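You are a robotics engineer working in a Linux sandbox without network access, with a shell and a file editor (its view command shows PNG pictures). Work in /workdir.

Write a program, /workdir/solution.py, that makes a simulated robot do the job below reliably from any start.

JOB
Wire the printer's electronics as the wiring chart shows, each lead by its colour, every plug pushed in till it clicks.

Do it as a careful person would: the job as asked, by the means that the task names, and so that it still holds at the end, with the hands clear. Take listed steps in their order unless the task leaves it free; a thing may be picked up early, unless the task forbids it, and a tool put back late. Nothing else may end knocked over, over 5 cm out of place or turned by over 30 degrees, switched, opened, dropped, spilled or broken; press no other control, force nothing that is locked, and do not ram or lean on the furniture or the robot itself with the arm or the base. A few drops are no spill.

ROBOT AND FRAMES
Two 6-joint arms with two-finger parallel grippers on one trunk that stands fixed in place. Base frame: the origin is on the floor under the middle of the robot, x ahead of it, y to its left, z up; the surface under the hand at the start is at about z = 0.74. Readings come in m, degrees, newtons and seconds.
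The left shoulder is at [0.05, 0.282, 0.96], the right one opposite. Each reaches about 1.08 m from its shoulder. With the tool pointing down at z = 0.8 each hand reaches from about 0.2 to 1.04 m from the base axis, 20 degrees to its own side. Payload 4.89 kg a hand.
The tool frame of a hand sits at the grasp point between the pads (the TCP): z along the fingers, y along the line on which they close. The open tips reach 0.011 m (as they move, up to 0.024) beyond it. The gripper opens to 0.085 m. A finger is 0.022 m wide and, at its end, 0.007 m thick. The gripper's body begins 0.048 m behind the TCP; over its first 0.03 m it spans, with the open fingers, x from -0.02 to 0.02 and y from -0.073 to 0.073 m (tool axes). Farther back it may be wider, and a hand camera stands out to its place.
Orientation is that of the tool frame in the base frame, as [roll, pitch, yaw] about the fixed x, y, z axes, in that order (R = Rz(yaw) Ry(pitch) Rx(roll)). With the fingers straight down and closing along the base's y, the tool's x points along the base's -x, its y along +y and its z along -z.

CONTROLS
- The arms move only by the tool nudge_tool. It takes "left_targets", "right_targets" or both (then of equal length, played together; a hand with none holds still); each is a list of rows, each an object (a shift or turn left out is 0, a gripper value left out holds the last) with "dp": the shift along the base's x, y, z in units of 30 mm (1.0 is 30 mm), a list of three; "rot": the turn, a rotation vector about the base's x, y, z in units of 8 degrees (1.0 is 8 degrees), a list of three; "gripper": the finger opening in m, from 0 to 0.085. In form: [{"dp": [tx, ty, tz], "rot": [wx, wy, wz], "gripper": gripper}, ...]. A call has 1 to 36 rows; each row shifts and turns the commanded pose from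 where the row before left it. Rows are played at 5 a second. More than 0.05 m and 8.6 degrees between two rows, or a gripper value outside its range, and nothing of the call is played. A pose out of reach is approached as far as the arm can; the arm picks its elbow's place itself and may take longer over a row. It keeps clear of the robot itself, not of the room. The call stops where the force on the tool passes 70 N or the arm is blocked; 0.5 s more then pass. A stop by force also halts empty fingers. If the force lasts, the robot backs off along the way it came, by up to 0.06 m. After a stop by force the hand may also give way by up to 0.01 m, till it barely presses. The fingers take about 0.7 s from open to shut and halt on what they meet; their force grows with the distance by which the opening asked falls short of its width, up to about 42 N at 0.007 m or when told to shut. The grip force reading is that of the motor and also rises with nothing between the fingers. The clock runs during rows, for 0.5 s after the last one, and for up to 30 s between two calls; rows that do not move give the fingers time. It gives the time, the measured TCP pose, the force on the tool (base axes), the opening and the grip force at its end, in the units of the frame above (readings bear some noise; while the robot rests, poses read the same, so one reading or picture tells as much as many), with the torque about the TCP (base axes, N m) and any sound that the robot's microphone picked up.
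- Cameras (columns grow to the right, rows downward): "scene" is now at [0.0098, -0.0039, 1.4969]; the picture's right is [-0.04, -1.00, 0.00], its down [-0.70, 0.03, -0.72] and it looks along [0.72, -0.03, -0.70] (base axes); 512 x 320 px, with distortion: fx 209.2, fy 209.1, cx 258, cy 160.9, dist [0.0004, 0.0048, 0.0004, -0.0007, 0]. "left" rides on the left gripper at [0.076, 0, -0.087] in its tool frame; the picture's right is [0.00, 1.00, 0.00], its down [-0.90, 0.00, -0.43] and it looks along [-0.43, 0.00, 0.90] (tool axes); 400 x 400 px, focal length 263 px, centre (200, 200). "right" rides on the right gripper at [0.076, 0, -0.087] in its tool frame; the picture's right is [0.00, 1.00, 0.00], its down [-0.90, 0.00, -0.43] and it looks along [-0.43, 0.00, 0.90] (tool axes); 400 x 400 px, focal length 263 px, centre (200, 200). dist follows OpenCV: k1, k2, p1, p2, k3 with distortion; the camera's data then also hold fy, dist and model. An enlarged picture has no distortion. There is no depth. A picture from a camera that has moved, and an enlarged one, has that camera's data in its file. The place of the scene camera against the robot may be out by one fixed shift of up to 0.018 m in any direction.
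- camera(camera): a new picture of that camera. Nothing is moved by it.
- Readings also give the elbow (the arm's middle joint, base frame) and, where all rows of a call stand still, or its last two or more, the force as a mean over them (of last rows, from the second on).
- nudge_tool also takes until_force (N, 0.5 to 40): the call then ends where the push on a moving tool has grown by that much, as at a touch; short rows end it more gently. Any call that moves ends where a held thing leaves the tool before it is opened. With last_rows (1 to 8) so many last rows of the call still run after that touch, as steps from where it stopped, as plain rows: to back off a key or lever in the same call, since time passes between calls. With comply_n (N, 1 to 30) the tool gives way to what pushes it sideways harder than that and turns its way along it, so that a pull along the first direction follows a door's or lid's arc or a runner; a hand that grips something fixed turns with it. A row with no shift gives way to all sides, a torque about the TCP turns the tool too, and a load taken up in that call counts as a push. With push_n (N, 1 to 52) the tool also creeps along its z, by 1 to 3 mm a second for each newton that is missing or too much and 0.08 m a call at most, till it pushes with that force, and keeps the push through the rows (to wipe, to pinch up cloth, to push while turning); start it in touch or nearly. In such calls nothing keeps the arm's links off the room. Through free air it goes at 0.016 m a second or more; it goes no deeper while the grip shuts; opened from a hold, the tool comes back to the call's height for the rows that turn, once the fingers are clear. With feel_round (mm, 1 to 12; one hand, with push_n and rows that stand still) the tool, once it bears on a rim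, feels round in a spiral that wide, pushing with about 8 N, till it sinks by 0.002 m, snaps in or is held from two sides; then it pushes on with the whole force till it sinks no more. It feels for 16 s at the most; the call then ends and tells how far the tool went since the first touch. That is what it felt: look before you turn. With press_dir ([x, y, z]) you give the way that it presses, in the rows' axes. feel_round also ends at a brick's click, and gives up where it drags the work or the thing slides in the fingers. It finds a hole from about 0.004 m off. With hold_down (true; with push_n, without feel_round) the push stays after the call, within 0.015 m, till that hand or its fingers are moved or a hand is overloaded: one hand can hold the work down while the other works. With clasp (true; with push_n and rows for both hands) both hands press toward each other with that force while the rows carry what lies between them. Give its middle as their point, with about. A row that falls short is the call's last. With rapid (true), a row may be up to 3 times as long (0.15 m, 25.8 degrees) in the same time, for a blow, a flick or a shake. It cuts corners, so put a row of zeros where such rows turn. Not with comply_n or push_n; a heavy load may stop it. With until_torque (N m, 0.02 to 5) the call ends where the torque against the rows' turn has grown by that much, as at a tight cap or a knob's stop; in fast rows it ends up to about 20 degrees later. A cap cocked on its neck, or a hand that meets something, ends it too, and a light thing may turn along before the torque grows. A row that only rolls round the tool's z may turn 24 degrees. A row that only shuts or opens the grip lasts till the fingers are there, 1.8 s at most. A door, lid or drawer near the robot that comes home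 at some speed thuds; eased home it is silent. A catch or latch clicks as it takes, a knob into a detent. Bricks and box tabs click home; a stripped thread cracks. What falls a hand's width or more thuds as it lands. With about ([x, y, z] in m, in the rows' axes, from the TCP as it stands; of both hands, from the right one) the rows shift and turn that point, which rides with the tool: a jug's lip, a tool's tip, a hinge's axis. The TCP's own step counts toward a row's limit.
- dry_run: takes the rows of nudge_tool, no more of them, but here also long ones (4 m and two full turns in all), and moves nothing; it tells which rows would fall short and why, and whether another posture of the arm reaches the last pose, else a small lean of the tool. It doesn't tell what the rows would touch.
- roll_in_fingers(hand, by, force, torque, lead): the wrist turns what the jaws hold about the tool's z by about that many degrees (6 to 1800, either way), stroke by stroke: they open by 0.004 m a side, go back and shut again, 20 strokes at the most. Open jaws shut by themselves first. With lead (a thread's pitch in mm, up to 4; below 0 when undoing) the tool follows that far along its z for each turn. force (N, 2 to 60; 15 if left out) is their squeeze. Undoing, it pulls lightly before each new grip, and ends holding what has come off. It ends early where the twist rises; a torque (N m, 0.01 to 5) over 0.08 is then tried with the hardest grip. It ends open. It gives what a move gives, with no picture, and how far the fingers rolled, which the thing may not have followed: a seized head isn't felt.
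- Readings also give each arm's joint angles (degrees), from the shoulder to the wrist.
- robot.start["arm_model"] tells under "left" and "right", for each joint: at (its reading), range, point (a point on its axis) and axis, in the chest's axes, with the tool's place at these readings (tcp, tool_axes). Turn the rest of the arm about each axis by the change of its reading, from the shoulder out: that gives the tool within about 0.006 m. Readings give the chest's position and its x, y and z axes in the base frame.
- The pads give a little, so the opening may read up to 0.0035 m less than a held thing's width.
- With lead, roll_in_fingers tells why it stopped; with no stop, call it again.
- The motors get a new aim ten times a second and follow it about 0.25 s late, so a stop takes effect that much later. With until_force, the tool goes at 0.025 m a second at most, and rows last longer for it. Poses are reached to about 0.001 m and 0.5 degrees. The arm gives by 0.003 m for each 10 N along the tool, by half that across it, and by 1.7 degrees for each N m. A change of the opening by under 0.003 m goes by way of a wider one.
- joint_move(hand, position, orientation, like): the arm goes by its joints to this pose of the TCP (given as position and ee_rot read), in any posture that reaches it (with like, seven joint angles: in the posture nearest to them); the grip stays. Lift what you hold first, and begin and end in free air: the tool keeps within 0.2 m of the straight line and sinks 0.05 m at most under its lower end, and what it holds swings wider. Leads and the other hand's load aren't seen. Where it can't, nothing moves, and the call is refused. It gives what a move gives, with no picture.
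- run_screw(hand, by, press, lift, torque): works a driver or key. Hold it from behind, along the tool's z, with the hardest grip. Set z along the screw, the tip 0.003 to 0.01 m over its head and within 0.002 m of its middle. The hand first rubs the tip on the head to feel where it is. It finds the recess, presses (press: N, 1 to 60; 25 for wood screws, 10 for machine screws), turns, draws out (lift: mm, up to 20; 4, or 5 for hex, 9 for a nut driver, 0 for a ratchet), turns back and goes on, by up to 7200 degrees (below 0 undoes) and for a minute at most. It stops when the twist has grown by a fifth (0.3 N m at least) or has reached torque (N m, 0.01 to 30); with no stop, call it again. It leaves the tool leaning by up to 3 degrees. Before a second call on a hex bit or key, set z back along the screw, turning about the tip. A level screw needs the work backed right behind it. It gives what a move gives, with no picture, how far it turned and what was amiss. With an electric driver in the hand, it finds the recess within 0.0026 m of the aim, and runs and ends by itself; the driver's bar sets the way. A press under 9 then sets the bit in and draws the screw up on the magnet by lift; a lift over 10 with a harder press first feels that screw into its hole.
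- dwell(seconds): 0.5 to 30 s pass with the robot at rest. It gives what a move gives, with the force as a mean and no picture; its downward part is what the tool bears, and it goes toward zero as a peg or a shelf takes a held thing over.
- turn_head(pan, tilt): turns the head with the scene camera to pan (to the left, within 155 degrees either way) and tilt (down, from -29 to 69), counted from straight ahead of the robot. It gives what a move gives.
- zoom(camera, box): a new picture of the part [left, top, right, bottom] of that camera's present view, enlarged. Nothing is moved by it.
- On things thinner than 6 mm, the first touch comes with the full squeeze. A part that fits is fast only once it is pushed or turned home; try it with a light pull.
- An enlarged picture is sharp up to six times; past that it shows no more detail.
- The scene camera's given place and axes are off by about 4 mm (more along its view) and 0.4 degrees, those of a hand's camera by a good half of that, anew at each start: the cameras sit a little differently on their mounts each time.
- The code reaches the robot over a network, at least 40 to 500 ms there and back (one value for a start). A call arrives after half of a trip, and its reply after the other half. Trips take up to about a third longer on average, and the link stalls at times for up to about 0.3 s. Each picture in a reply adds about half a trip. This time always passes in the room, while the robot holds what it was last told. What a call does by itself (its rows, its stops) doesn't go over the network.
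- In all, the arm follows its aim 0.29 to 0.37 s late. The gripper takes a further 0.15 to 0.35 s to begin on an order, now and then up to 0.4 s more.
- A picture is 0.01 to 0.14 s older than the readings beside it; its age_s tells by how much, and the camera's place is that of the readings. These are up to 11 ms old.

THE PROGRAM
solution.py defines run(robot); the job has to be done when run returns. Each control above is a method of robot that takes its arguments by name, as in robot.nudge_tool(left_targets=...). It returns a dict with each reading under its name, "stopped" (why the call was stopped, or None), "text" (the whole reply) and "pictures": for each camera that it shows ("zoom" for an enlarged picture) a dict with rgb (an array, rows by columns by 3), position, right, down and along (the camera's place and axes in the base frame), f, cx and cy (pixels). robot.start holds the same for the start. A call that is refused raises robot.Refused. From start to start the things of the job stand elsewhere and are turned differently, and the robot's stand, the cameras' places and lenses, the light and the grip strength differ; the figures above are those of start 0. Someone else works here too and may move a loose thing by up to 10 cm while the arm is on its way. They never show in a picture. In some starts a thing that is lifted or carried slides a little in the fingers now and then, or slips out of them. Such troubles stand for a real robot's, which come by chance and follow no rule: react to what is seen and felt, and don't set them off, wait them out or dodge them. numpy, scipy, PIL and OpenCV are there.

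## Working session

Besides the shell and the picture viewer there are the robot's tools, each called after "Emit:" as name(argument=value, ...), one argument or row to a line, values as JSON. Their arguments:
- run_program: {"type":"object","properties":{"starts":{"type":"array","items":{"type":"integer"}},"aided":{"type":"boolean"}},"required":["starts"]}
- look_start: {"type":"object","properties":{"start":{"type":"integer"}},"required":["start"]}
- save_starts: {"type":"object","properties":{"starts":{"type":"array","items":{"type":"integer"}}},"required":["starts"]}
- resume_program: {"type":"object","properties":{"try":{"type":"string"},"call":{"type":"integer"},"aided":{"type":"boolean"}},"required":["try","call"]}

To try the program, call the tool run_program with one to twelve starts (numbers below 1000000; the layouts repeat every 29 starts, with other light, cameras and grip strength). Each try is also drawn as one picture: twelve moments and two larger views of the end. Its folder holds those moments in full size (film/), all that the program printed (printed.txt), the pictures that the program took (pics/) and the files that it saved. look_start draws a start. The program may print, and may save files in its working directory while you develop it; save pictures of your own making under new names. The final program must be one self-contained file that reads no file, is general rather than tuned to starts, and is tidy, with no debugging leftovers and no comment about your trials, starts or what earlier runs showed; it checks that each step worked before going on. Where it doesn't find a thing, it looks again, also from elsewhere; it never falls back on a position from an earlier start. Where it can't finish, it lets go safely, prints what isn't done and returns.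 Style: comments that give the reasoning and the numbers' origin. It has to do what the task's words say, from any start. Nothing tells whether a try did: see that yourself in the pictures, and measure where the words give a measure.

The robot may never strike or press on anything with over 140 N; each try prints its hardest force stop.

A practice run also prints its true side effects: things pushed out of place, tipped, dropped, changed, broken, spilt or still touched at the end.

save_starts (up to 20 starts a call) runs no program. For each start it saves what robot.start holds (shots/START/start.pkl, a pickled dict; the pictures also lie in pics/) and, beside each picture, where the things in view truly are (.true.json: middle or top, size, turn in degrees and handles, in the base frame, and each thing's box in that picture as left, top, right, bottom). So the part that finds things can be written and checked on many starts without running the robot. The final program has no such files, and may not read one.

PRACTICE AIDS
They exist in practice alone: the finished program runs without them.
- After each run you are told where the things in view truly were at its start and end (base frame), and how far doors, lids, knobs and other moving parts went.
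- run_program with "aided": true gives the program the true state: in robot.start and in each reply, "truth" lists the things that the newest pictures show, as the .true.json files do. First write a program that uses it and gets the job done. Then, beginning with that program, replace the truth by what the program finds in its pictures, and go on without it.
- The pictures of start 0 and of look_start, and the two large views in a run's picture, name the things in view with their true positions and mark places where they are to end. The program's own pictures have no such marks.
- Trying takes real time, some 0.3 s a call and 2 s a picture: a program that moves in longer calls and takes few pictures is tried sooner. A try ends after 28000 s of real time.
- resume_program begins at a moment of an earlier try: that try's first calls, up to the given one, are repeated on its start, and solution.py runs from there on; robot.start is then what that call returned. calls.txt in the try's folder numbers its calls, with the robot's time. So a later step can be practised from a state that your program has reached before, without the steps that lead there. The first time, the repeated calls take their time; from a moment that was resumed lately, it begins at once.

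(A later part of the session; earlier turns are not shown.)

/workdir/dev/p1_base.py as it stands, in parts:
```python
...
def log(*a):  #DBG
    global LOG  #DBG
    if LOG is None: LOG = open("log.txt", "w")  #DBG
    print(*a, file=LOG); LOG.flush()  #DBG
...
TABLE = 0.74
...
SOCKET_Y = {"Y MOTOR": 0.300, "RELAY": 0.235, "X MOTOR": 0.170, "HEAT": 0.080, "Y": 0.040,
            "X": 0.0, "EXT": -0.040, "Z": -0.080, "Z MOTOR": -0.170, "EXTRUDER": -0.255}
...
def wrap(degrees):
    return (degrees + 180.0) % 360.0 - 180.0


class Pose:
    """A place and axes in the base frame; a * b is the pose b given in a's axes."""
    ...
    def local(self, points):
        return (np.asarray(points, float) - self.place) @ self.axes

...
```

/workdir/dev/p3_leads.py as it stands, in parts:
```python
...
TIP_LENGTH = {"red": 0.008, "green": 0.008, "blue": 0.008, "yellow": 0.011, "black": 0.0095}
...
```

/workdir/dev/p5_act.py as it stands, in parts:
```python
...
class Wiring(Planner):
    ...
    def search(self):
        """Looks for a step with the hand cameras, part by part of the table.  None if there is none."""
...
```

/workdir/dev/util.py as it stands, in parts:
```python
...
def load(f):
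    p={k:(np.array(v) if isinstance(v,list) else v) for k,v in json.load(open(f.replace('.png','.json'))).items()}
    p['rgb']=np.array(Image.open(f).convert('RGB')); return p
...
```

```bash
cd /workdir/dev; ./show.sh ../runs/026_start95 | tail -16 | head -10; awk '/^STEP #996 /,/^RESULT/' ../runs/026_start95/log.txt | tail -9 | cut -c1-420; grep -n -B8 "PRESS EXT " ../runs/026_start95/log.txt | cut -c1-200; awk '/^STEP #128 /,/^RESULT/' ../runs/026_start91/log.txt | cut -c1-200
```

```text
#924 insert yellow r20 EXT p-11.6! felt [-0.0106 -0.0066 0.0068 | 0.3 -8.1 1.4] False -> slid
#949 insert yellow l20 EXT (p0 r-10) err(-0. 0.6 -1.1 p1) p-12.7! felt [-0.0112 -0.0053 -0.0002 | 0.7 -5.4 2.0] False -> slid
#973 insert yellow r20 EXT (p1 r-10) p-9.8! felt [-0.0032 0.0008 0.0037 | -0.2 -2.3 -0.7] False -> slid
#996 insert yellow l20 EXT (p0 r-10) p-2.3! felt [-0.0017 -0.0007 0.0004 | 2.2 -2.8 0.2] True
 <pop#1018> PRESS EXT True ['pop']
 PRESS EXTRUDER True []
 PRESS Z MOTOR True []
 PRESS Z True []
 PRESS EXT True []
 PRESS X True []
   #1006 t=2462.7 left 8 [0.8314 0.0391 0.8073 | -0.1 20.1 0.0] F [-0.1 -0.2  0.1] open 0.0162  
   #1007 t=2463.8 left 2 [0.8377 0.0394 0.8074 | -0.1 19.6 -0.0] F [ 0.   0.4 -0.1] open 0.0162  
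  before [-14.6  -0.2  -0.3]
   #1008 t=2466.7 left 11 [0.8503 0.0392 0.8080 | 0.1 18.8 0.2] F [-1.1  0.6 -0.9] open 0.0162 {'until_force': 18} ["stopped in row 11 (left hand): the force on the tool changed by as much as was asked; the commanded pose now lies on the row's line, as far along as t"]
  pushed [-2.3 -0.2  0.2] False
   #1009 t=2476.9 left 2 [0.8516 0.0384 0.8085 | 2.1 17.1 0.2] F [-2.4 -0.3 -0.1] open 0.0162 {'push_n': 20, 'feel_round': 4, 'press_dir': [np.float64(0.9999999569860102), np.float64(0.00029330526374048523), np.float64(0.0)]} ['the left tool went since the first touch: [0.0016, -0.0011, 0.0008]', 'heard: snap', 'stopped in row 2 (left hand): it sank and bears again, or is held from two sides; the commanded pose is no
  felt [-0.0017 -0.0007 0.0004 | 2.2 -2.8 0.2] True
   #1010 t=2478.4 left 3 [0.8516 0.0384 0.8085 | 2.1 17.1 0.2] F [0.6 0.3 0.3] open 0.0236  
RESULT insert yellow done
1489-   #1013 picture scene survey [232, 138, 399, 243] 
1490-   #1014 picture scene survey [102, 133, 261, 233] 
1491-   #1015 t=2487.9 left 15 [0.8527 0.0398 0.8746 | -0.1 19.8 0.2] F [ 0.3 -0.2 -1.1] open 0.0236  
1492-   #1016 t=2489.4 left 4 [0.8500 0.0393 0.8201 | -0.4 19.9 0.3] F [0.2 0.2 0.7] open 0.0236  
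1493-   #1017 t=2491.3 left 6 [0.8540 0.0383 0.8048 | 0.3 20.1 -0.3] F [-0.1  0.4  1.4] open 0.0241 {'until_force': 3} 
1494-   #1018 t=2493.6 left 3 [0.8528 0.0388 0.8054 | 0.7 20.2 -0.3] F [-4.   2.2  3.1] open 0.0164  ['heard: pop']
1495-   #1019 t=2495.1 left 8 [0.8533 0.0389 0.8056 | 0.6 19.9 -0.1] F [-1.3  0.4  3.8] open 0.0164 {'until_force': 18} ["stopped in row 5 (left hand): the force on the tool changed by as much as was 
1496-   #1020 t=2496.8 left 3 [0.8539 0.0382 0.8032 | 0.3 20.3 -0.2] F [0.2 0.1 0.5] open 0.0241  
1497:PRESS EXT True ['pop']
--
1527-   #1047 t=2551.2 right 3 [0.8507 0.0003 0.8395 | -0.2 20.1 0.0] F [0.9 0.  0.2] open 0.0238  
1528-   #1048 t=2555.5 right 18 [0.4598 -0.4600 1.2000 | 0.3 0.2 0.3] F [ 0.4  0.3 -0.3] open 0.0402  
1529-   #1049 t=2559.4 left 15 [0.8508 0.0413 0.8789 | 0.2 20.1 -0.1] F [-0.7  0.1 -0.7] open 0.0241  
1530-   #1050 t=2560.9 left 4 [0.8536 0.0379 0.8192 | -0.2 20.1 -0.1] F [0.1 0.4 0.7] open 0.0241  
1531-   #1051 t=2562.8 left 6 [0.8519 0.0385 0.8039 | 0.1 20.1 0.4] F [ 0.4 -0.6  1.1] open 0.0241 {'until_force': 3} 
1532-   #1052 t=2568.8 left 3 [0.8506 0.0382 0.8054 | 0.1 19.8 -0.4] F [-4.2 -1.7  2.8] open 0.0166  
1533-   #1053 t=2570.4 left 8 [0.8516 0.0380 0.8061 | -0.0 19.6 -0.5] F [-1.3 -1.   3.8] open 0.0166 {'until_force': 18} ["stopped in row 5 (left hand): the force on the tool changed by as much as was
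1534-   #1054 t=2572.1 left 3 [0.8523 0.0396 0.8031 | 0.0 19.7 0.0] F [-0.3 -1.   0.7] open 0.0239  
1535:PRESS EXT True []
STEP #128 insert green right 20 cost 1.44 thing [-0.3782 -0.3567 0.0060 | -103.8 0.0 0.0] goal Y over [-0.3047 -0.1297 0.4300 | 45.0 0.0 0.0] cpu 1.9
   #129 t=302.1 right 15 [0.5780 -0.3331 0.8311 | -103.6 20.0 0.1] F [-0.2  0.  -0.2] open 0.0234  
   #130 picture right pre [0, 82, 160, 242] 
   #131 t=304.1 right 3 [0.5008 -0.3193 0.8245 | -103.9 20.0 -0.0] F [ 0.3 -0.7  0. ] open 0.0239  
   #132 picture right pre [119, 80, 283, 244] 
  fits [([0.4962 -0.3267 0.7464 | -103.3 -3.3 -2.0], 1.05), ([0.4962 -0.3267 0.7463 | -103.3 -3.3 -2.0], 1.05), ([0.4962 -0.3267 0.7464 | -103.3 -3.3 -2.0], 1.05), ([0.4975 -0.3239 0.7472 | -101.6 -2.
  seen [-0.0002 -0.0009 0.0004 | 0.4 -3.3 -2.0] [('green', 1.08, 1.0, 0)] TRUE ['[ 0.4 -0.4  0.6] y0 t87 z[0.74, 0.754]']
   #133 t=307.9 right 4 [0.4970 -0.3185 0.7820 | -102.8 16.7 -2.0] F [ 1.  -0.1 -0.1] open 0.0236  
   #134 t=309.8 right 6 [0.4984 -0.3187 0.7666 | -102.4 16.8 -2.0] F [0.4 0.  0.9] open 0.0239 {'until_force': 5} 
   #135 t=311.5 right 3 [0.4984 -0.3187 0.7667 | -102.4 16.7 -1.9] F [-0.2  0.   0. ] open 0.0161  
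  gripped [0.4962 -0.3267 0.7464 | -103.3 -3.3 -2.0] 0.0161 above -0.0016
   #136 t=329.3 right 19 [0.4959 -0.2823 1.1868 | -0.0 40.2 -0.4] F [-0.4  0.4  0.6] open 0.0161 {'until_force': 4} 
   #137 t=332.3 right 11 [0.5632 -0.1026 1.1896 | 45.0 19.9 0.3] F [ 0.9 -0.6  0.1] open 0.0161  
   #139 t=342.6 right 25 [0.7326 0.0680 0.8244 | 0.1 19.7 -0.2] F [0.1 0.9 0.3] open 0.0161  
   #140 picture right held [164, 195, 246, 277] 
  held TRUE ['[ 1.1  0.1 -0.5] y0 t100 z[0.794, 0.813]']
  edge green -1.0 1.0
   #141 t=344.8 right 7 [0.8319 0.0704 0.8049 | -0.1 20.2 0.2] F [ 0.9 -0.2 -0.2] open 0.0161  
   #142 t=346.1 right 3 [0.8423 0.0704 0.8040 | 0.1 19.7 -0.4] F [ 0.1  0.  -0.1] open 0.0161  
  before [-11.2   0.3   0.1]
   #143 t=348.7 right 9 [0.8527 0.0703 0.8022 | 0.3 19.4 -0.5] F [ 0.4  0.5 -1. ] open 0.0161 {'until_force': 18} ['heard: snap', "stopped in row 9 (right hand): the force on the tool changed by as mu
  pushed [-0.9  0.2 -1.7] True
   #144 t=350.2 right 3 [0.8528 0.0709 0.8027 | 0.1 19.9 -0.0] F [-0.6  0.6  0.6] open 0.0237  
RESULT insert green done
```

```bash
cd /workdir/dev; cat > t_final.py <<'E'
import sys,re
A=sys.argv[1:]
exec(open('/workdir/dev/ld.py').read())
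rows=[]
for RD in sorted(d for a in A for d in glob.glob('/workdir/runs/'+a)):
    ss=sorted(glob.glob(RD+'/s[0-9]*.pkl'))
    if not ss: continue
    s=pickle.load(open(ss[-1],'rb')); board=Pose(*s['board'])
    T=[]
    for f in sorted(glob.glob(RD+'/v*_survey.pkl'))[-2:]:
        t=pickle.load(open(f,'rb'))['truth']
        if t: T+=t['things'] if isinstance(t,dict) else t
    pushed={}; name=None
    for l in open(RD+'/log.txt'):
        if l.startswith('STEP'): name=re.search(r'goal (.*?) over',l).group(1)
        if l.startswith('  pushed'): pushed[name]=[float(x) for x in l.split('[')[1].split(']')[0].split()]+['True' in l]
    done=set()
    for t in T:
        if not t['name'].endswith(' plug'): continue
        c=t['name'].split()[0]
        p=board.local(t['centre'])
        name=min(SOCKET_Y,key=lambda n:abs(SOCKET_Y[n]-p[1]))
        if name in done: continue
        done.add(name)
        rows.append((os.path.basename(RD),c,name,(p[0]+0.012-(TIP_LENGTH[c]/2-0.005)+0.001)*1000,(p[1]-SOCKET_Y[name])*1000,p[2]*1000,wrap(t.get('yaw',0)+90-board.yaw),t.get('tilt',0)-90,pushed.get(name)))
a=np.array([r[3:8] for r in rows])
print(len(rows)); print(np.percentile(a,[0,2,10,50,90,98,100],axis=0).round(1))
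for r in rows:
    if abs(r[7])>4 or abs(r[6])>2.5 or abs(r[3]-np.median(a[:,0]))>1.2 or (r[8] and max(abs(r[8][1]),abs(r[8][2]))>1.3): print(r[:3],np.round(r[3:8],1),r[8])
E
python3 t_final.py '02[3-6]*'; grep -h "  pushed" ../runs/02[3-6]*/log.txt | grep True | awk '{gsub(/[\[\]]/," "); print $4}' | sort -n | awk '{a[NR]=$1} END{print NR, a[1],a[2],a[3],a[int(NR*0.05)],a[int(NR*0.5)],a[int(NR*0.95)],a[NR-1],a[NR]}'; grep -c "pop" ../runs/0[12]*/log.txt | grep -v ":0"
```

```text
166
[[-366.   -35.8  -38.2 -180.    -4. ]
 [-205.4   -1.5  -38.2 -179.9   -1.7]
 [   0.6   -0.3   -0.8   -0.1    0. ]
 [   1.2    0.1   -0.1   -0.     0. ]
 [   1.6    0.5    0.2    0.1    1. ]
 [   1.9    0.5    0.3    1.     3. ]
 [   2.    17.2    1.    89.     5. ]]
('023_start37', 'red', 'HEAT') [-366.    -1.8  -37.2   89.    -4. ] None
('023_start37', 'red', 'EXTRUDER') [-329.   -34.8  -38.2  -73.     0. ] None
('023_start37', 'green', 'X') [-213.     5.2  -38.2 -106.     0. ] None
('023_start37', 'blue', 'Y') [   1.    17.2  -38.2 -106.     0. ] None
('023_start37', 'yellow', 'X MOTOR') [-187.5  -35.8  -38.2 -102.     0. ] None
('023_start37', 'black', 'Z') [-253.8  -25.8  -38.2   85.     0. ] None
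('024_start47', 'red', 'X MOTOR') [   0.7   -0.1    0.  -179.9    0. ] [0.2, -0.7, 0.1, True]
('024_start47', 'red', 'X') [   1.1   -0.1    0.  -179.9    0. ] [0.5, 0.0, 0.1, True]
('024_start47', 'yellow', 'EXT') [ 0.7 -0.1  0.   0.1 -1. ] [-10.9, 0.9, -1.9, False]
('025_start74', 'black', 'HEAT') [ 0.6  0.4 -1.  -0.   4. ] [0.1, 0.0, -1.4, True]
('025_start76', 'yellow', 'EXTRUDER') [-0.   0.2 -0.  -0.1  0. ] [-1.3, -0.2, 0.1, True]
('026_start90', 'black', 'RELAY') [   1.4   -0.3   -0.3 -180.     0. ] [2.7, -0.5, -0.9, True]
('026_start90', 'black', 'HEAT') [   1.5   -0.3   -0.3 -180.     1. ] [1.4, -0.7, -0.5, True]
('026_start91', 'green', 'Y') [ 0.2  1.  -2.  -2.1  5. ] [-0.9, 0.2, -1.7, True]
('026_start91', 'yellow', 'EXTRUDER') [ 0.4  0.   1.  -0.1 -2. ] [-0.9, 0.2, 1.5, True]
('026_start93', 'yellow', 'EXT') [   0.7   -0.1    0.1 -179.9    0. ] [0.5, -0.8, -0.0, True]
('026_start93', 'yellow', 'EXTRUDER') [   1.1   -0.1    0.1 -179.9    0. ] [0.2, 0.1, 0.5, True]
('026_start93', 'black', 'RELAY') [-0.1 -0.2 -0.9  0.1  2. ] [2.0, -0.5, -0.1, True]
('026_start94', 'blue', 'Z') [ 1.5 -0.4  0.  -0.   0. ] [-7.2, 1.7, -0.8, False]
('026_start95', 'yellow', 'EXT') [-1.4 -0.5 -1.3  1.   2. ] [-2.3, -0.2, 0.2, False]
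158 -1.7 -1.4 -0.9 -0.7 -0. 0.6 1.2 1.5
../runs/011_start0/log.txt:20
../runs/012_start5/log.txt:1
../runs/012_start7/log.txt:1
../runs/016_start2/log.txt:1
../runs/017_start1/log.txt:1
../runs/024_start44/log.txt:2
../runs/026_start95/log.txt:2
```

```bash
cd /workdir/dev; grep -c "^PRESS" ../runs/02[3-6]*/log.txt | grep -v ":0"; grep "^PRESS" ../runs/02[3-6]*/log.txt | grep -v start95; ./show.sh -q ../runs/024_start44 ../runs/018_start37 ../runs/026_start94 ../runs/024_start47 | cut -c1-200; grep -n "pop\|snap" ../runs/011_start0/log.txt | head -12 | cut -c1-250; cat exp7.py | head -60
```

```text
../runs/024_start44/log.txt:8
../runs/024_start47/log.txt:1
../runs/026_start94/log.txt:1
../runs/026_start95/log.txt:11
../runs/024_start44/log.txt:PRESS Z MOTOR False []
../runs/024_start44/log.txt:PRESS Z False []
../runs/024_start44/log.txt:PRESS EXTRUDER True []
../runs/024_start44/log.txt:PRESS EXT True []
../runs/024_start44/log.txt:PRESS X True []
../runs/024_start44/log.txt:PRESS Y True []
../runs/024_start44/log.txt:PRESS X MOTOR True []
../runs/024_start44/log.txt:PRESS Y MOTOR True []
../runs/024_start47/log.txt:PRESS EXT True []
../runs/026_start94/log.txt:PRESS Z True []
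== ../runs/024_start44
#68 clear blue l20 
#87 clear green l20  -> blocked
#97 nudge green l0  (p1 r10) err(0.4 -1.2 -0.9 p1)
#110 clear green l20  -> out of reach
#133 nudge red l0  (p3 r11) err(-0.7 14.8 -4.2 p3)
#146 insert red r20 X e2.6/0.0 e2.4/0.0 -> slid
#168 insert red r20 X (p0 r-35) p-6.2! felt [0.0009 -0.0001 0.0044 | -0.1 -4.2 -0.5] True
#214 nudge yellow l0  err(2. -18.1 -0.9 p2)
#247 insert yellow r20 EXT (p-5 r1)
#326 insert blue r20 Z MOTOR (p-4 r-1)
#369 insert black r20 RELAY err(-0. 12.8 0. p0) -> blocked
#379 nudge black l0  err(-0.4 12.9 0. p0)
#392 insert black r20 RELAY err(18.3 14. 0. p0) -> blocked
#402 insert black l20 HEAT -> blocked
#416 insert black r20 RELAY -> blocked
 <pop#437> PRESS Z MOTOR False []
 PRESS Z False []
#455 nudge blue r0  (p-11 r-1)
#468 nudge blue r0  (p-8 r-7)
#481 tow blue r0  <pop#487>
#492 insert blue r20 Z MOTOR err(0.5 0. 1. p4) e1.2/0.85
 PRESS EXTRUDER True []
 PRESS EXT True []
 PRESS X True []
 PRESS Y True []
 PRESS X MOTOR True []
 PRESS Y MOTOR True []
 steps 31 t 1585.3
== ../runs/018_start37
#74 insert blue r20 Z e-1.8/0.26 e-1.4/0.69 p3.4! felt [0.0060 0.0138 -0.0036 | -1.6 -0.1 0.9] False -> slid
#100 insert blue r20 Z (p1 r-25) held(-0.2 -0.5 1.4 t88)
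#134 insert yellow r20 EXTRUDER -> out of reach
#156 insert green l20 Y -> blocked
#280 insert black l10 HEAT -> out of reach
 steps 17 t 701.2
== ../runs/026_start94
#64 insert blue r20 Z held(0.2 0.4 -0.7 t94) p-7.2! felt [0.0008 -0.0006 0.0008 | -0.1 -3.2 0.6] True
#141 insert green l20 Y held(0.9 -0.2 -1.1 t98)
#179 insert red l20 X held(-0.2 0.2 -0.2 t94)
#224 insert black r20 RELAY err(-0.4 -0.6 -1.2 p-0)
#247 insert black r20 HEAT err(0.5 -0.2 -1.6 p0) held(0.2 0.6 -1.1 t91) e1.8/0.27 held(0.1 0.5 -1.4 t91) e1.6/0.36 -> slid
 PRESS Z True []
 steps 13 t 712.9
== ../runs/024_start47
#60 clear red r20  err(1.3 -0.6 -1.2 p3) -> blocked
#70 clear red r10  err(0.8 0.1 -1.6 p3) -> blocked
#80 nudge red l0  err(-1.7 16.5 0. p0)
#93 clear red r20  -> blocked
#103 clear red r10  -> blocked
#113 clear green l20  -> blocked
#123 clear green r20  -> blocked
#133 nudge green l0  (p1 r-9) err(0.6 -16.1 -3. p2)
#165 clear green r20  -> blocked
#194 nudge black l0  err(0.1 13. 0. p0)
#277 insert yellow l20 EXT p-10.9! felt [-0.0003 -0.0002 0.0010 | -0.1 -2.2 -0.4] True
#382 insert blue r20 Z MOTOR e-4.4/0.8
#411 insert red r20 X (p0 r87) w12.2 roll-50.0 -> on its side
 PRESS EXT True []
 steps 26 t 1205.8
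222:   #242 t=262.9 left 3 [0.8526 0.0392 0.8053 | 0.2 19.5 0.3] F [-9.3  3.9 -0.1] open 0.0161  ['heard: snap']
223:PUSH [10.7  0.4 -0.3] [-9.3  3.9 -0.1] [' snap']
225:PUSH [11.4  0.5 -0.3] [-10.5   2.4   0.1] [' snap']
227:PUSH [11.6  0.6 -0.4] [-19.4   4.2   2.4] [' snap']
229:PUSH [11.7  0.6 -0.4] [-23.4   5.1   1.6] [' snap']
235:RESULT yellow 0 0 [-3.2  0.4  0.2] [11.7  0.5 -0.4] [ 0.1 19.   0.4] [-22.8   5.8   2.5] [' snap']
236:   #255 t=275.4 left 13 [0.8343 0.0400 0.8055 | 0.1 20.0 0.1] F [-0.7 -0.7 -0.3] open 0.0161 {'until_force': 35} ['heard: pop']
237:  out [-7.4  1.   0.2] [-0.7 -0.7 -0.3] [' snap', ' pop']
240:   #258 t=280.4 left 14 [0.8515 0.0394 0.8030 | -0.1 24.3 0.2] F [-1.3  0.5  1.1] open 0.0161 {'until_force': 20} ['heard: snap', 'stopped in row 12 (left hand): the force on the tool changed by as much as was asked; the commanded pose now l']
241:RESULT yellow 5 0 [-2.6 -0.1 -0.3] [11.3  0.3  0.2] [-0.1 24.3  0.2] [-1.3  0.5  1.1] [' snap']
242:   #259 t=283.8 left 13 [0.8266 0.0386 0.8018 | -0.1 24.8 0.2] F [-0.2 -0.4 -0.3] open 0.0161 {'until_force': 35} ['heard: pop']
243:  out [-13.4  -0.5  -0.7] [-0.2 -0.4 -0.3] [' snap', ' pop']
TIP={"red":0.008,"green":0.008,"blue":0.008,"yellow":0.011,"black":0.0095}
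def true_plugs(truth,colour):
    out=[]
    for t in (truth["things"] if isinstance(truth,dict) else truth):
        if t["name"]==colour+" plug":
            p=Pose(t["centre"],frame(t["yaw"]+90)); out.append(p.shifted(p.axes[:,0]*(0.005-TIP[colour]/2)))
    return out
def grasp_pose(plug,tilt):
    return plug*Pose([-0.002,0,-0.0052+0.011*abs(np.sin(np.radians(tilt)))],frame(0,tilt))*Pose([0,0,0.0242])
def run(robot):
    bot=Robot(robot)
    T=robot.start["truth"]
    for h in HANDS: bot.park(h)
    board=measure_board(bot)
    # gripper outline
    P=Pose([0.6,0.1,0.92],frame(-90))
    bot.move("left",P,opening=0.016)
    bot.move("right",bot.aim("right",P.at([0,0,0.03]),90,5,0.35))
    for g in (0.016,0.028):
        bot.grip("left",g); log("grip pose",bot.pose("left"))
        bot.picture("right",P.at(box_corners([0,-.08,-.03],[0,.08,.12])),"gripper")
    P=Pose([0.6,0.1,0.92],frame(0)); bot.move("left",P)
    bot.picture("right",P.at(box_corners([-.1,0,-.03],[0.06,0,.15])),"gripper")
    bot.park("right")
    for colour,h,name,k in (("blue","right","Z",0),("yellow","left","EXT",1),("black","left","HEAT",1)):
        plug=true_plugs(T,colour)[k]
        log("PLUG",colour,plug)
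        G=grasp_pose(plug,20)
        log(arm_posture(h,G))
        bot.move(h,bot.aim(h,plug.place,plug.yaw,80,0.22,-15),opening=0.028)
        bot.picture(h,plug.at(box_corners([-.06,-.06,0],[.06,.06,0])),"over")
        bot.move(h,G.shifted(UP*0.04))
        bot.picture(h,plug.at(box_corners([-.03,-.03,0],[.03,.03,0])),"pre")
        bot.move(h,G.shifted(UP*0.003),step=0.015); bot.settle(h,G)
        bot.grip(h,0)
        held=bot.pose(h).inverse()*plug
        held=Pose([held.place[0],0,held.place[2]],frame(0,-20))
        near=lambda:(bot.pose(h)*held).at(box_corners([-.025,-.012,-.01],[.025,.012,.01]))
        bot.picture(h,near(),"closed")
        bot.move(h,bot.pose(h).shifted(UP*0.06),step=0.02)
        bot.picture(h,near(),"lifted")
        S=socket_pose(board,name); L=0.012+TIP[colour]
        at=lambda x,y=0,z=0,pitch=0,yaw=0:S*Pose([x,y,z],frame(yaw,pitch))*Pose([-L,0,0])*held.inverse()
        tip=lambda:np.round(S.local((bot.pose(h)*held).at([L,0,0]))*1000,1)
        bot.move(h,at(-0.05,0,0.02),at(-0.012),step=0.025)
        bot.picture(h,near(),"front")
        for pitch,yaw in ((0,0),(5,0),(-5,0),(10,0),(-10,0),(0,5)):
            bot.move(h,at(-0.003,pitch=pitch,yaw=yaw)); bot.settle(h,at(-0.003,pitch=pitch,yaw=yaw))
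            t0=tip(); bot.sounds=[]
            if pitch==0 and yaw==0:
                for i in range(11):
                    bot.play(h,[{"dp":list(S.axes[:,0]*0.002/0.03)}]+[{"dp":[0,0,0]}]*2)
                    log("PUSH",tip(),bot.force(h),bot.sounds)
                    if bot.force(h)[0]<-22: break
                bot.picture(h,near(),"in")
            else:
                bot.play(h,[{"dp":list(S.axes[:,0]*0.002/0.03)}]*14,until_force=20)
            log("RESULT",colour,pitch,yaw,t0,tip(),angles(bot.pose(h).axes).round(1),bot.force(h),bot.sounds)
            bot.play(h,[{"dp":list(-S.axes[:,0]*0.002/0.03)}]*13,until_force=35)
            log("  out",tip(),bot.force(h),bot.sounds)
```

```bash
cd /workdir/dev; grep -n "^PUSH" ../runs/011_start0/log.txt | cut -c1-100; grep -n "snap" ../runs/024_start44/log.txt | cut -c1-150 | tail -8; awk '/pop/{f=1} f' ../runs/024_start44/log.txt | grep -n "pop\|PRESS\|until_force': 18" | cut -c1-200 | head -30
```

```text
107:PUSH [-1.7 -0.1 -0.3] [ 0.2 -0.3 -0.2] []
109:PUSH [ 0.3 -0.1 -0.2] [ 0.3 -0.2 -0.3] []
111:PUSH [ 2.2 -1.2 -0. ] [-0.1  0.1  0.5] []
113:PUSH [ 4.2 -1.  -0. ] [ 0.3 -0.8  0. ] []
115:PUSH [ 6.3 -0.1 -0.1] [-0.3  0.5 -0.6] []
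117:PUSH [ 8.3 -1.1  0.2] [-0.1 -0.3  0.8] []
119:PUSH [10.7 -0.8 -0.4] [0.4 0.1 0.2] []
121:PUSH [12.8 -0.9 -0.6] [-0.6 -0.2 -1. ] []
123:PUSH [14.6 -0.9  0.6] [-0.3  0.1 -0.4] []
125:PUSH [16.7 -0.9 -0.5] [ 0.1 -0.1  0. ] []
127:PUSH [18.8 -1.2 -0.5] [-1.  -0.1 -0.4] []
209:PUSH [-0.8  0.2  0.1] [-0.1 -0.5  0. ] []
211:PUSH [ 1.4  0.2 -0.1] [-0.5 -0.6 -1.4] []
213:PUSH [ 2.4  0.4 -0. ] [-3.5  1.3 -2.5] []
215:PUSH [ 3.6  0.4 -0.1] [-4.3  1.  -3.1] []
217:PUSH [ 5.5  0.5 -0.3] [-4.8  3.4  0.2] []
219:PUSH [ 6.5  0.5 -0.2] [-8.5  1.3 -0.1] []
221:PUSH [ 9.   0.3 -0.3] [-9.2  2.6 -0.6] []
223:PUSH [10.7  0.4 -0.3] [-9.3  3.9 -0.1] [' snap']
225:PUSH [11.4  0.5 -0.3] [-10.5   2.4   0.1] [' snap']
227:PUSH [11.6  0.6 -0.4] [-19.4   4.2   2.4] [' snap']
229:PUSH [11.7  0.6 -0.4] [-23.4   5.1   1.6] [' snap']
323:PUSH [-1.5 -0.9 -0.6] [-0.3  0.4 -0.4] []
325:PUSH [ 0.5 -1.  -0.5] [0.5 0.5 0.1] []
327:PUSH [ 1.5 -1.  -0.4] [-0.7  0.3  0.4] []
329:PUSH [ 2.9  0.4 -0.3] [-5.   0.5  1.1] []
331:PUSH [ 4.1  0.3 -0.4] [-6.   3.4  1.8] []
333:PUSH [ 4.9  0.3 -0.3] [-8.2  3.2  1.1] []
335:PUSH [ 7.8  0.6 -0.3] [-6.7  3.8  0.2] []
337:PUSH [ 9.5  0.5 -0.4] [-8.   3.5  0.8] [' snap']
339:PUSH [ 9.9  0.4 -0.5] [-11.5   3.5   1.2] [' snap']
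341:PUSH [10.1  0.6 -0.5] [-18.2   5.1   0.4] [' snap']
343:PUSH [10.3  0.6 -0.8] [-24.3   6.1   0.7] [' snap']
419:   #302 t=770.3 left 9 [0.7525 0.2295 0.8059 | 0.2 19.8 0.2] F [-1.6  0.9 -0.5] open 0.0163 {'until_force': 18} ['heard: snap', "stopped in row 9 
449:   #321 t=815.9 left 9 [0.7531 -0.0303 0.8054 | 0.0 19.9 0.3] F [-1.4  1.   1.5] open 0.0161 {'until_force': 18} ['heard: snap', "stopped in row 9
481:   #343 t=880.0 right 9 [0.7515 -0.2400 0.8047 | -0.2 19.2 -0.1] F [-2.6 -0.5  0.4] open 0.0162 {'until_force': 18} ['heard: snap', "stopped in ro
513:   #364 t=929.4 right 9 [0.7529 -0.1502 0.8057 | -0.1 19.4 -0.2] F [-16.5  -1.1   3. ] open 0.0159 {'until_force': 18} ['heard: snap']
727:   #511 t=1275.2 right 9 [0.7521 -0.2400 0.8086 | -0.2 19.9 0.1] F [-1.3 -0.6 -0.1] open 0.0157 {'until_force': 18} ['heard: snap', "stopped in ro
756:   #529 t=1319.9 right 9 [0.7518 -0.1501 0.8060 | -0.0 19.8 -0.3] F [-1.8 -0.4 -0.1] open 0.0161 {'until_force': 18} ['heard: snap', "stopped in r
802:   #560 t=1410.5 right 10 [0.7504 0.1651 0.8050 | -0.0 20.1 -0.3] F [-0.9 -1.4 -1.6] open 0.0119 {'until_force': 18} ['heard: snap', "stopped in r
835:   #582 t=1464.7 right 10 [0.7507 0.0101 0.8056 | -0.1 19.3 -0.1] F [-1.2 -1.  -0.9] open 0.0122 {'until_force': 18} ['heard: snap', "stopped in r
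1:   #437 t=1095.1 left 19 [0.4599 0.3577 1.1957 | -0.1 0.1 0.1] F [-0.2  0.1 -0.2] open 0.04  ['heard: pop']
9:PRESS Z MOTOR False []
17:PRESS Z False []
69:   #487 t=1207.8 right 13 [0.5354 -0.0020 0.7677 | 78.2 0.0 0.3] F [-0.1  0.2 -0.3] open 0.0032 {'until_force': 4} ['heard: pop']
102:   #511 t=1275.2 right 9 [0.7521 -0.2400 0.8086 | -0.2 19.9 0.1] F [-1.3 -0.6 -0.1] open 0.0157 {'until_force': 18} ['heard: snap', "stopped in row 9 (right hand): the force on the tool changed by
131:   #529 t=1319.9 right 9 [0.7518 -0.1501 0.8060 | -0.0 19.8 -0.3] F [-1.8 -0.4 -0.1] open 0.0161 {'until_force': 18} ['heard: snap', "stopped in row 9 (right hand): the force on the tool changed b
177:   #560 t=1410.5 right 10 [0.7504 0.1651 0.8050 | -0.0 20.1 -0.3] F [-0.9 -1.4 -1.6] open 0.0119 {'until_force': 18} ['heard: snap', "stopped in row 10 (right hand): the force on the tool changed 
210:   #582 t=1464.7 right 10 [0.7507 0.0101 0.8056 | -0.1 19.3 -0.1] F [-1.2 -1.  -0.9] open 0.0122 {'until_force': 18} ['heard: snap', "stopped in row 10 (right hand): the force on the tool changed 
222:   #592 t=1484.2 right 8 [0.7537 -0.3245 0.8058 | -0.2 19.6 -0.1] F [-1.3 -4.   0.4] open 0.0159 {'until_force': 18} ["stopped in row 5 (right hand): the force on the tool changed by as much as wa
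224:PRESS EXTRUDER True []
231:   #600 t=1503.1 right 8 [0.7514 -0.1102 0.8046 | -0.5 19.5 0.1] F [-1.   0.  -0.2] open 0.016 {'until_force': 18} ["stopped in row 5 (right hand): the force on the tool changed by as much as was 
233:PRESS EXT True []
240:   #608 t=1521.9 right 7 [0.7532 -0.0698 0.8060 | -0.1 19.5 0.2] F [-1.7 -3.1  0. ] open 0.0162 {'until_force': 18} ["stopped in row 5 (right hand): the force on the tool changed by as much as was
242:PRESS X True []
249:   #616 t=1541.0 right 7 [0.7527 -0.0303 0.8072 | -0.4 19.9 0.1] F [-0.6 -1.2  1.7] open 0.0161 {'until_force': 18} ["stopped in row 4 (right hand): the force on the tool changed by as much as was
251:PRESS Y True []
258:   #624 t=1559.8 left 7 [0.7523 0.0994 0.8055 | -0.4 19.7 0.8] F [-1.5  3.4 -0.1] open 0.0162 {'until_force': 18} ["stopped in row 5 (left hand): the force on the tool changed by as much as was as
260:PRESS X MOTOR True []
267:   #632 t=1578.4 left 7 [0.7527 0.2295 0.8038 | -0.2 20.1 -0.0] F [-1.7  0.9  2.1] open 0.016 {'until_force': 18} ["stopped in row 5 (left hand): the force on the tool changed by as much as was as
269:PRESS Y MOTOR True []
```

```bash
cd /workdir/dev; cat > /tmp/z.py <<'E'
exec(open('/workdir/dev/ld.py').read())
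t=pickle.load(open('/workdir/runs/026_start95/v0134_survey.pkl','rb'))['truth']
for x in (t['things'] if isinstance(t,dict) else t):
    if 'blue' in x['name'] or 'lead' in x['name'] or 'cable' in x['name']: print(x)
print(set(x['name'] for x in (t['things'] if isinstance(t,dict) else t)))
E
python3 /tmp/z.py | cut -c1-400
```

```text
{'name': 'red lead', 'centre': [0.468, -0.032, 0.743], 'corners': [[0.502, -0.201, 0.746], [0.495, 0.138, 0.749], [0.495, 0.138, 0.749], [0.502, -0.201, 0.746]], 'top_z': 0.749}
{'name': 'green lead', 'centre': [0.684, 0.152, 0.743], 'corners': [[0.761, 0.155, 0.742], [0.613, 0.181, 0.742], [0.606, 0.152, 0.742], [0.754, 0.125, 0.742]], 'top_z': 0.746}
{'name': 'blue lead', 'centre': [0.762, -0.043, 0.773], 'corners': [[0.843, -0.09, 0.784], [0.843, 0.0, 0.784], [0.706, -0.011, 0.753], [0.713, -0.06, 0.746]], 'top_z': 0.81}
{'name': 'blue plug', 'centre': [0.862, 0.0, 0.784], 'size': [0.016, 0.012, 0.042], 'yaw': -90.0, 'tilt': 90, 'foot_top_z': [0.778, 0.79]}
{'name': 'blue plug', 'centre': [0.862, -0.09, 0.784], 'size': [0.016, 0.012, 0.042], 'yaw': -90.0, 'tilt': 90, 'foot_top_z': [0.778, 0.79]}
{'name': 'yellow lead', 'centre': [0.684, -0.108, 0.755], 'corners': [[0.843, -0.175, 0.783], [0.511, -0.067, 0.748], [0.511, -0.067, 0.748], [0.843, -0.175, 0.783]], 'top_z': 0.783}
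{'name': 'black lead', 'centre': [0.617, -0.141, 0.743], 'corners': [[0.646, -0.049, 0.746], [0.606, -0.046, 0.746], [0.598, -0.218, 0.742], [0.627, -0.221, 0.742]], 'top_z': 0.746}
{'black plug', 'yellow plug', 'green lead', 'red lead', 'yellow lead', 'green plug', 'blue lead', 'blue plug', 'red plug', 'black lead'}
```

```bash
cd /workdir/dev; cat > t_arch.py <<'E'
import sys,re
A=sys.argv[1:]
exec(open('/workdir/dev/ld.py').read())
rows=[]
for RD in sorted(d for a in A for d in glob.glob('/workdir/runs/'+a)):
    ss=sorted(glob.glob(RD+'/s[0-9]*.pkl'))
    top={}
    for sf in ss:
        s=pickle.load(open(sf,'rb')); n=int(os.path.basename(sf)[1:5])
        for k in (n-1,n):
            f=RD+'/v%04d_survey.pkl'%k
            if not os.path.exists(f): continue
            t=pickle.load(open(f,'rb'))['truth']
            if not t: continue
            for x in (t['things'] if isinstance(t,dict) else t):
                if x['name'].endswith('lead'): top.setdefault(x['name'],{})[n]=x['top_z']-TABLE
    for c,v in top.items():
        rows.append((max(v.values()),os.path.basename(RD),c,max(v,key=v.get)))
rows.sort(reverse=True)
print(len(rows), np.percentile([r[0] for r in rows],[50,75,90,95,98,100]).round(3))
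for r in rows[:14]: print('%.3f'%r[0],*r[1:])
E
python3 t_arch.py '01[89]*' '02[0-6]*'
```

```text
195 [0.044 0.046 0.061 0.07  0.081 0.089]
0.089 025_start74 blue lead 251
0.083 026_start96 blue lead 217
0.082 026_start93 blue lead 94
0.081 026_start94 blue lead 103
0.081 026_start89 blue lead 266
0.081 026_start87 blue lead 222
0.079 026_start90 blue lead 220
0.075 018_start43 blue lead 248
0.070 026_start95 blue lead 95
0.070 026_start88 blue lead 264
0.070 025_start76 black lead 276
0.070 018_start30 blue lead 248
0.068 020_start44 blue lead 372
0.068 018_start37 blue lead 156
```

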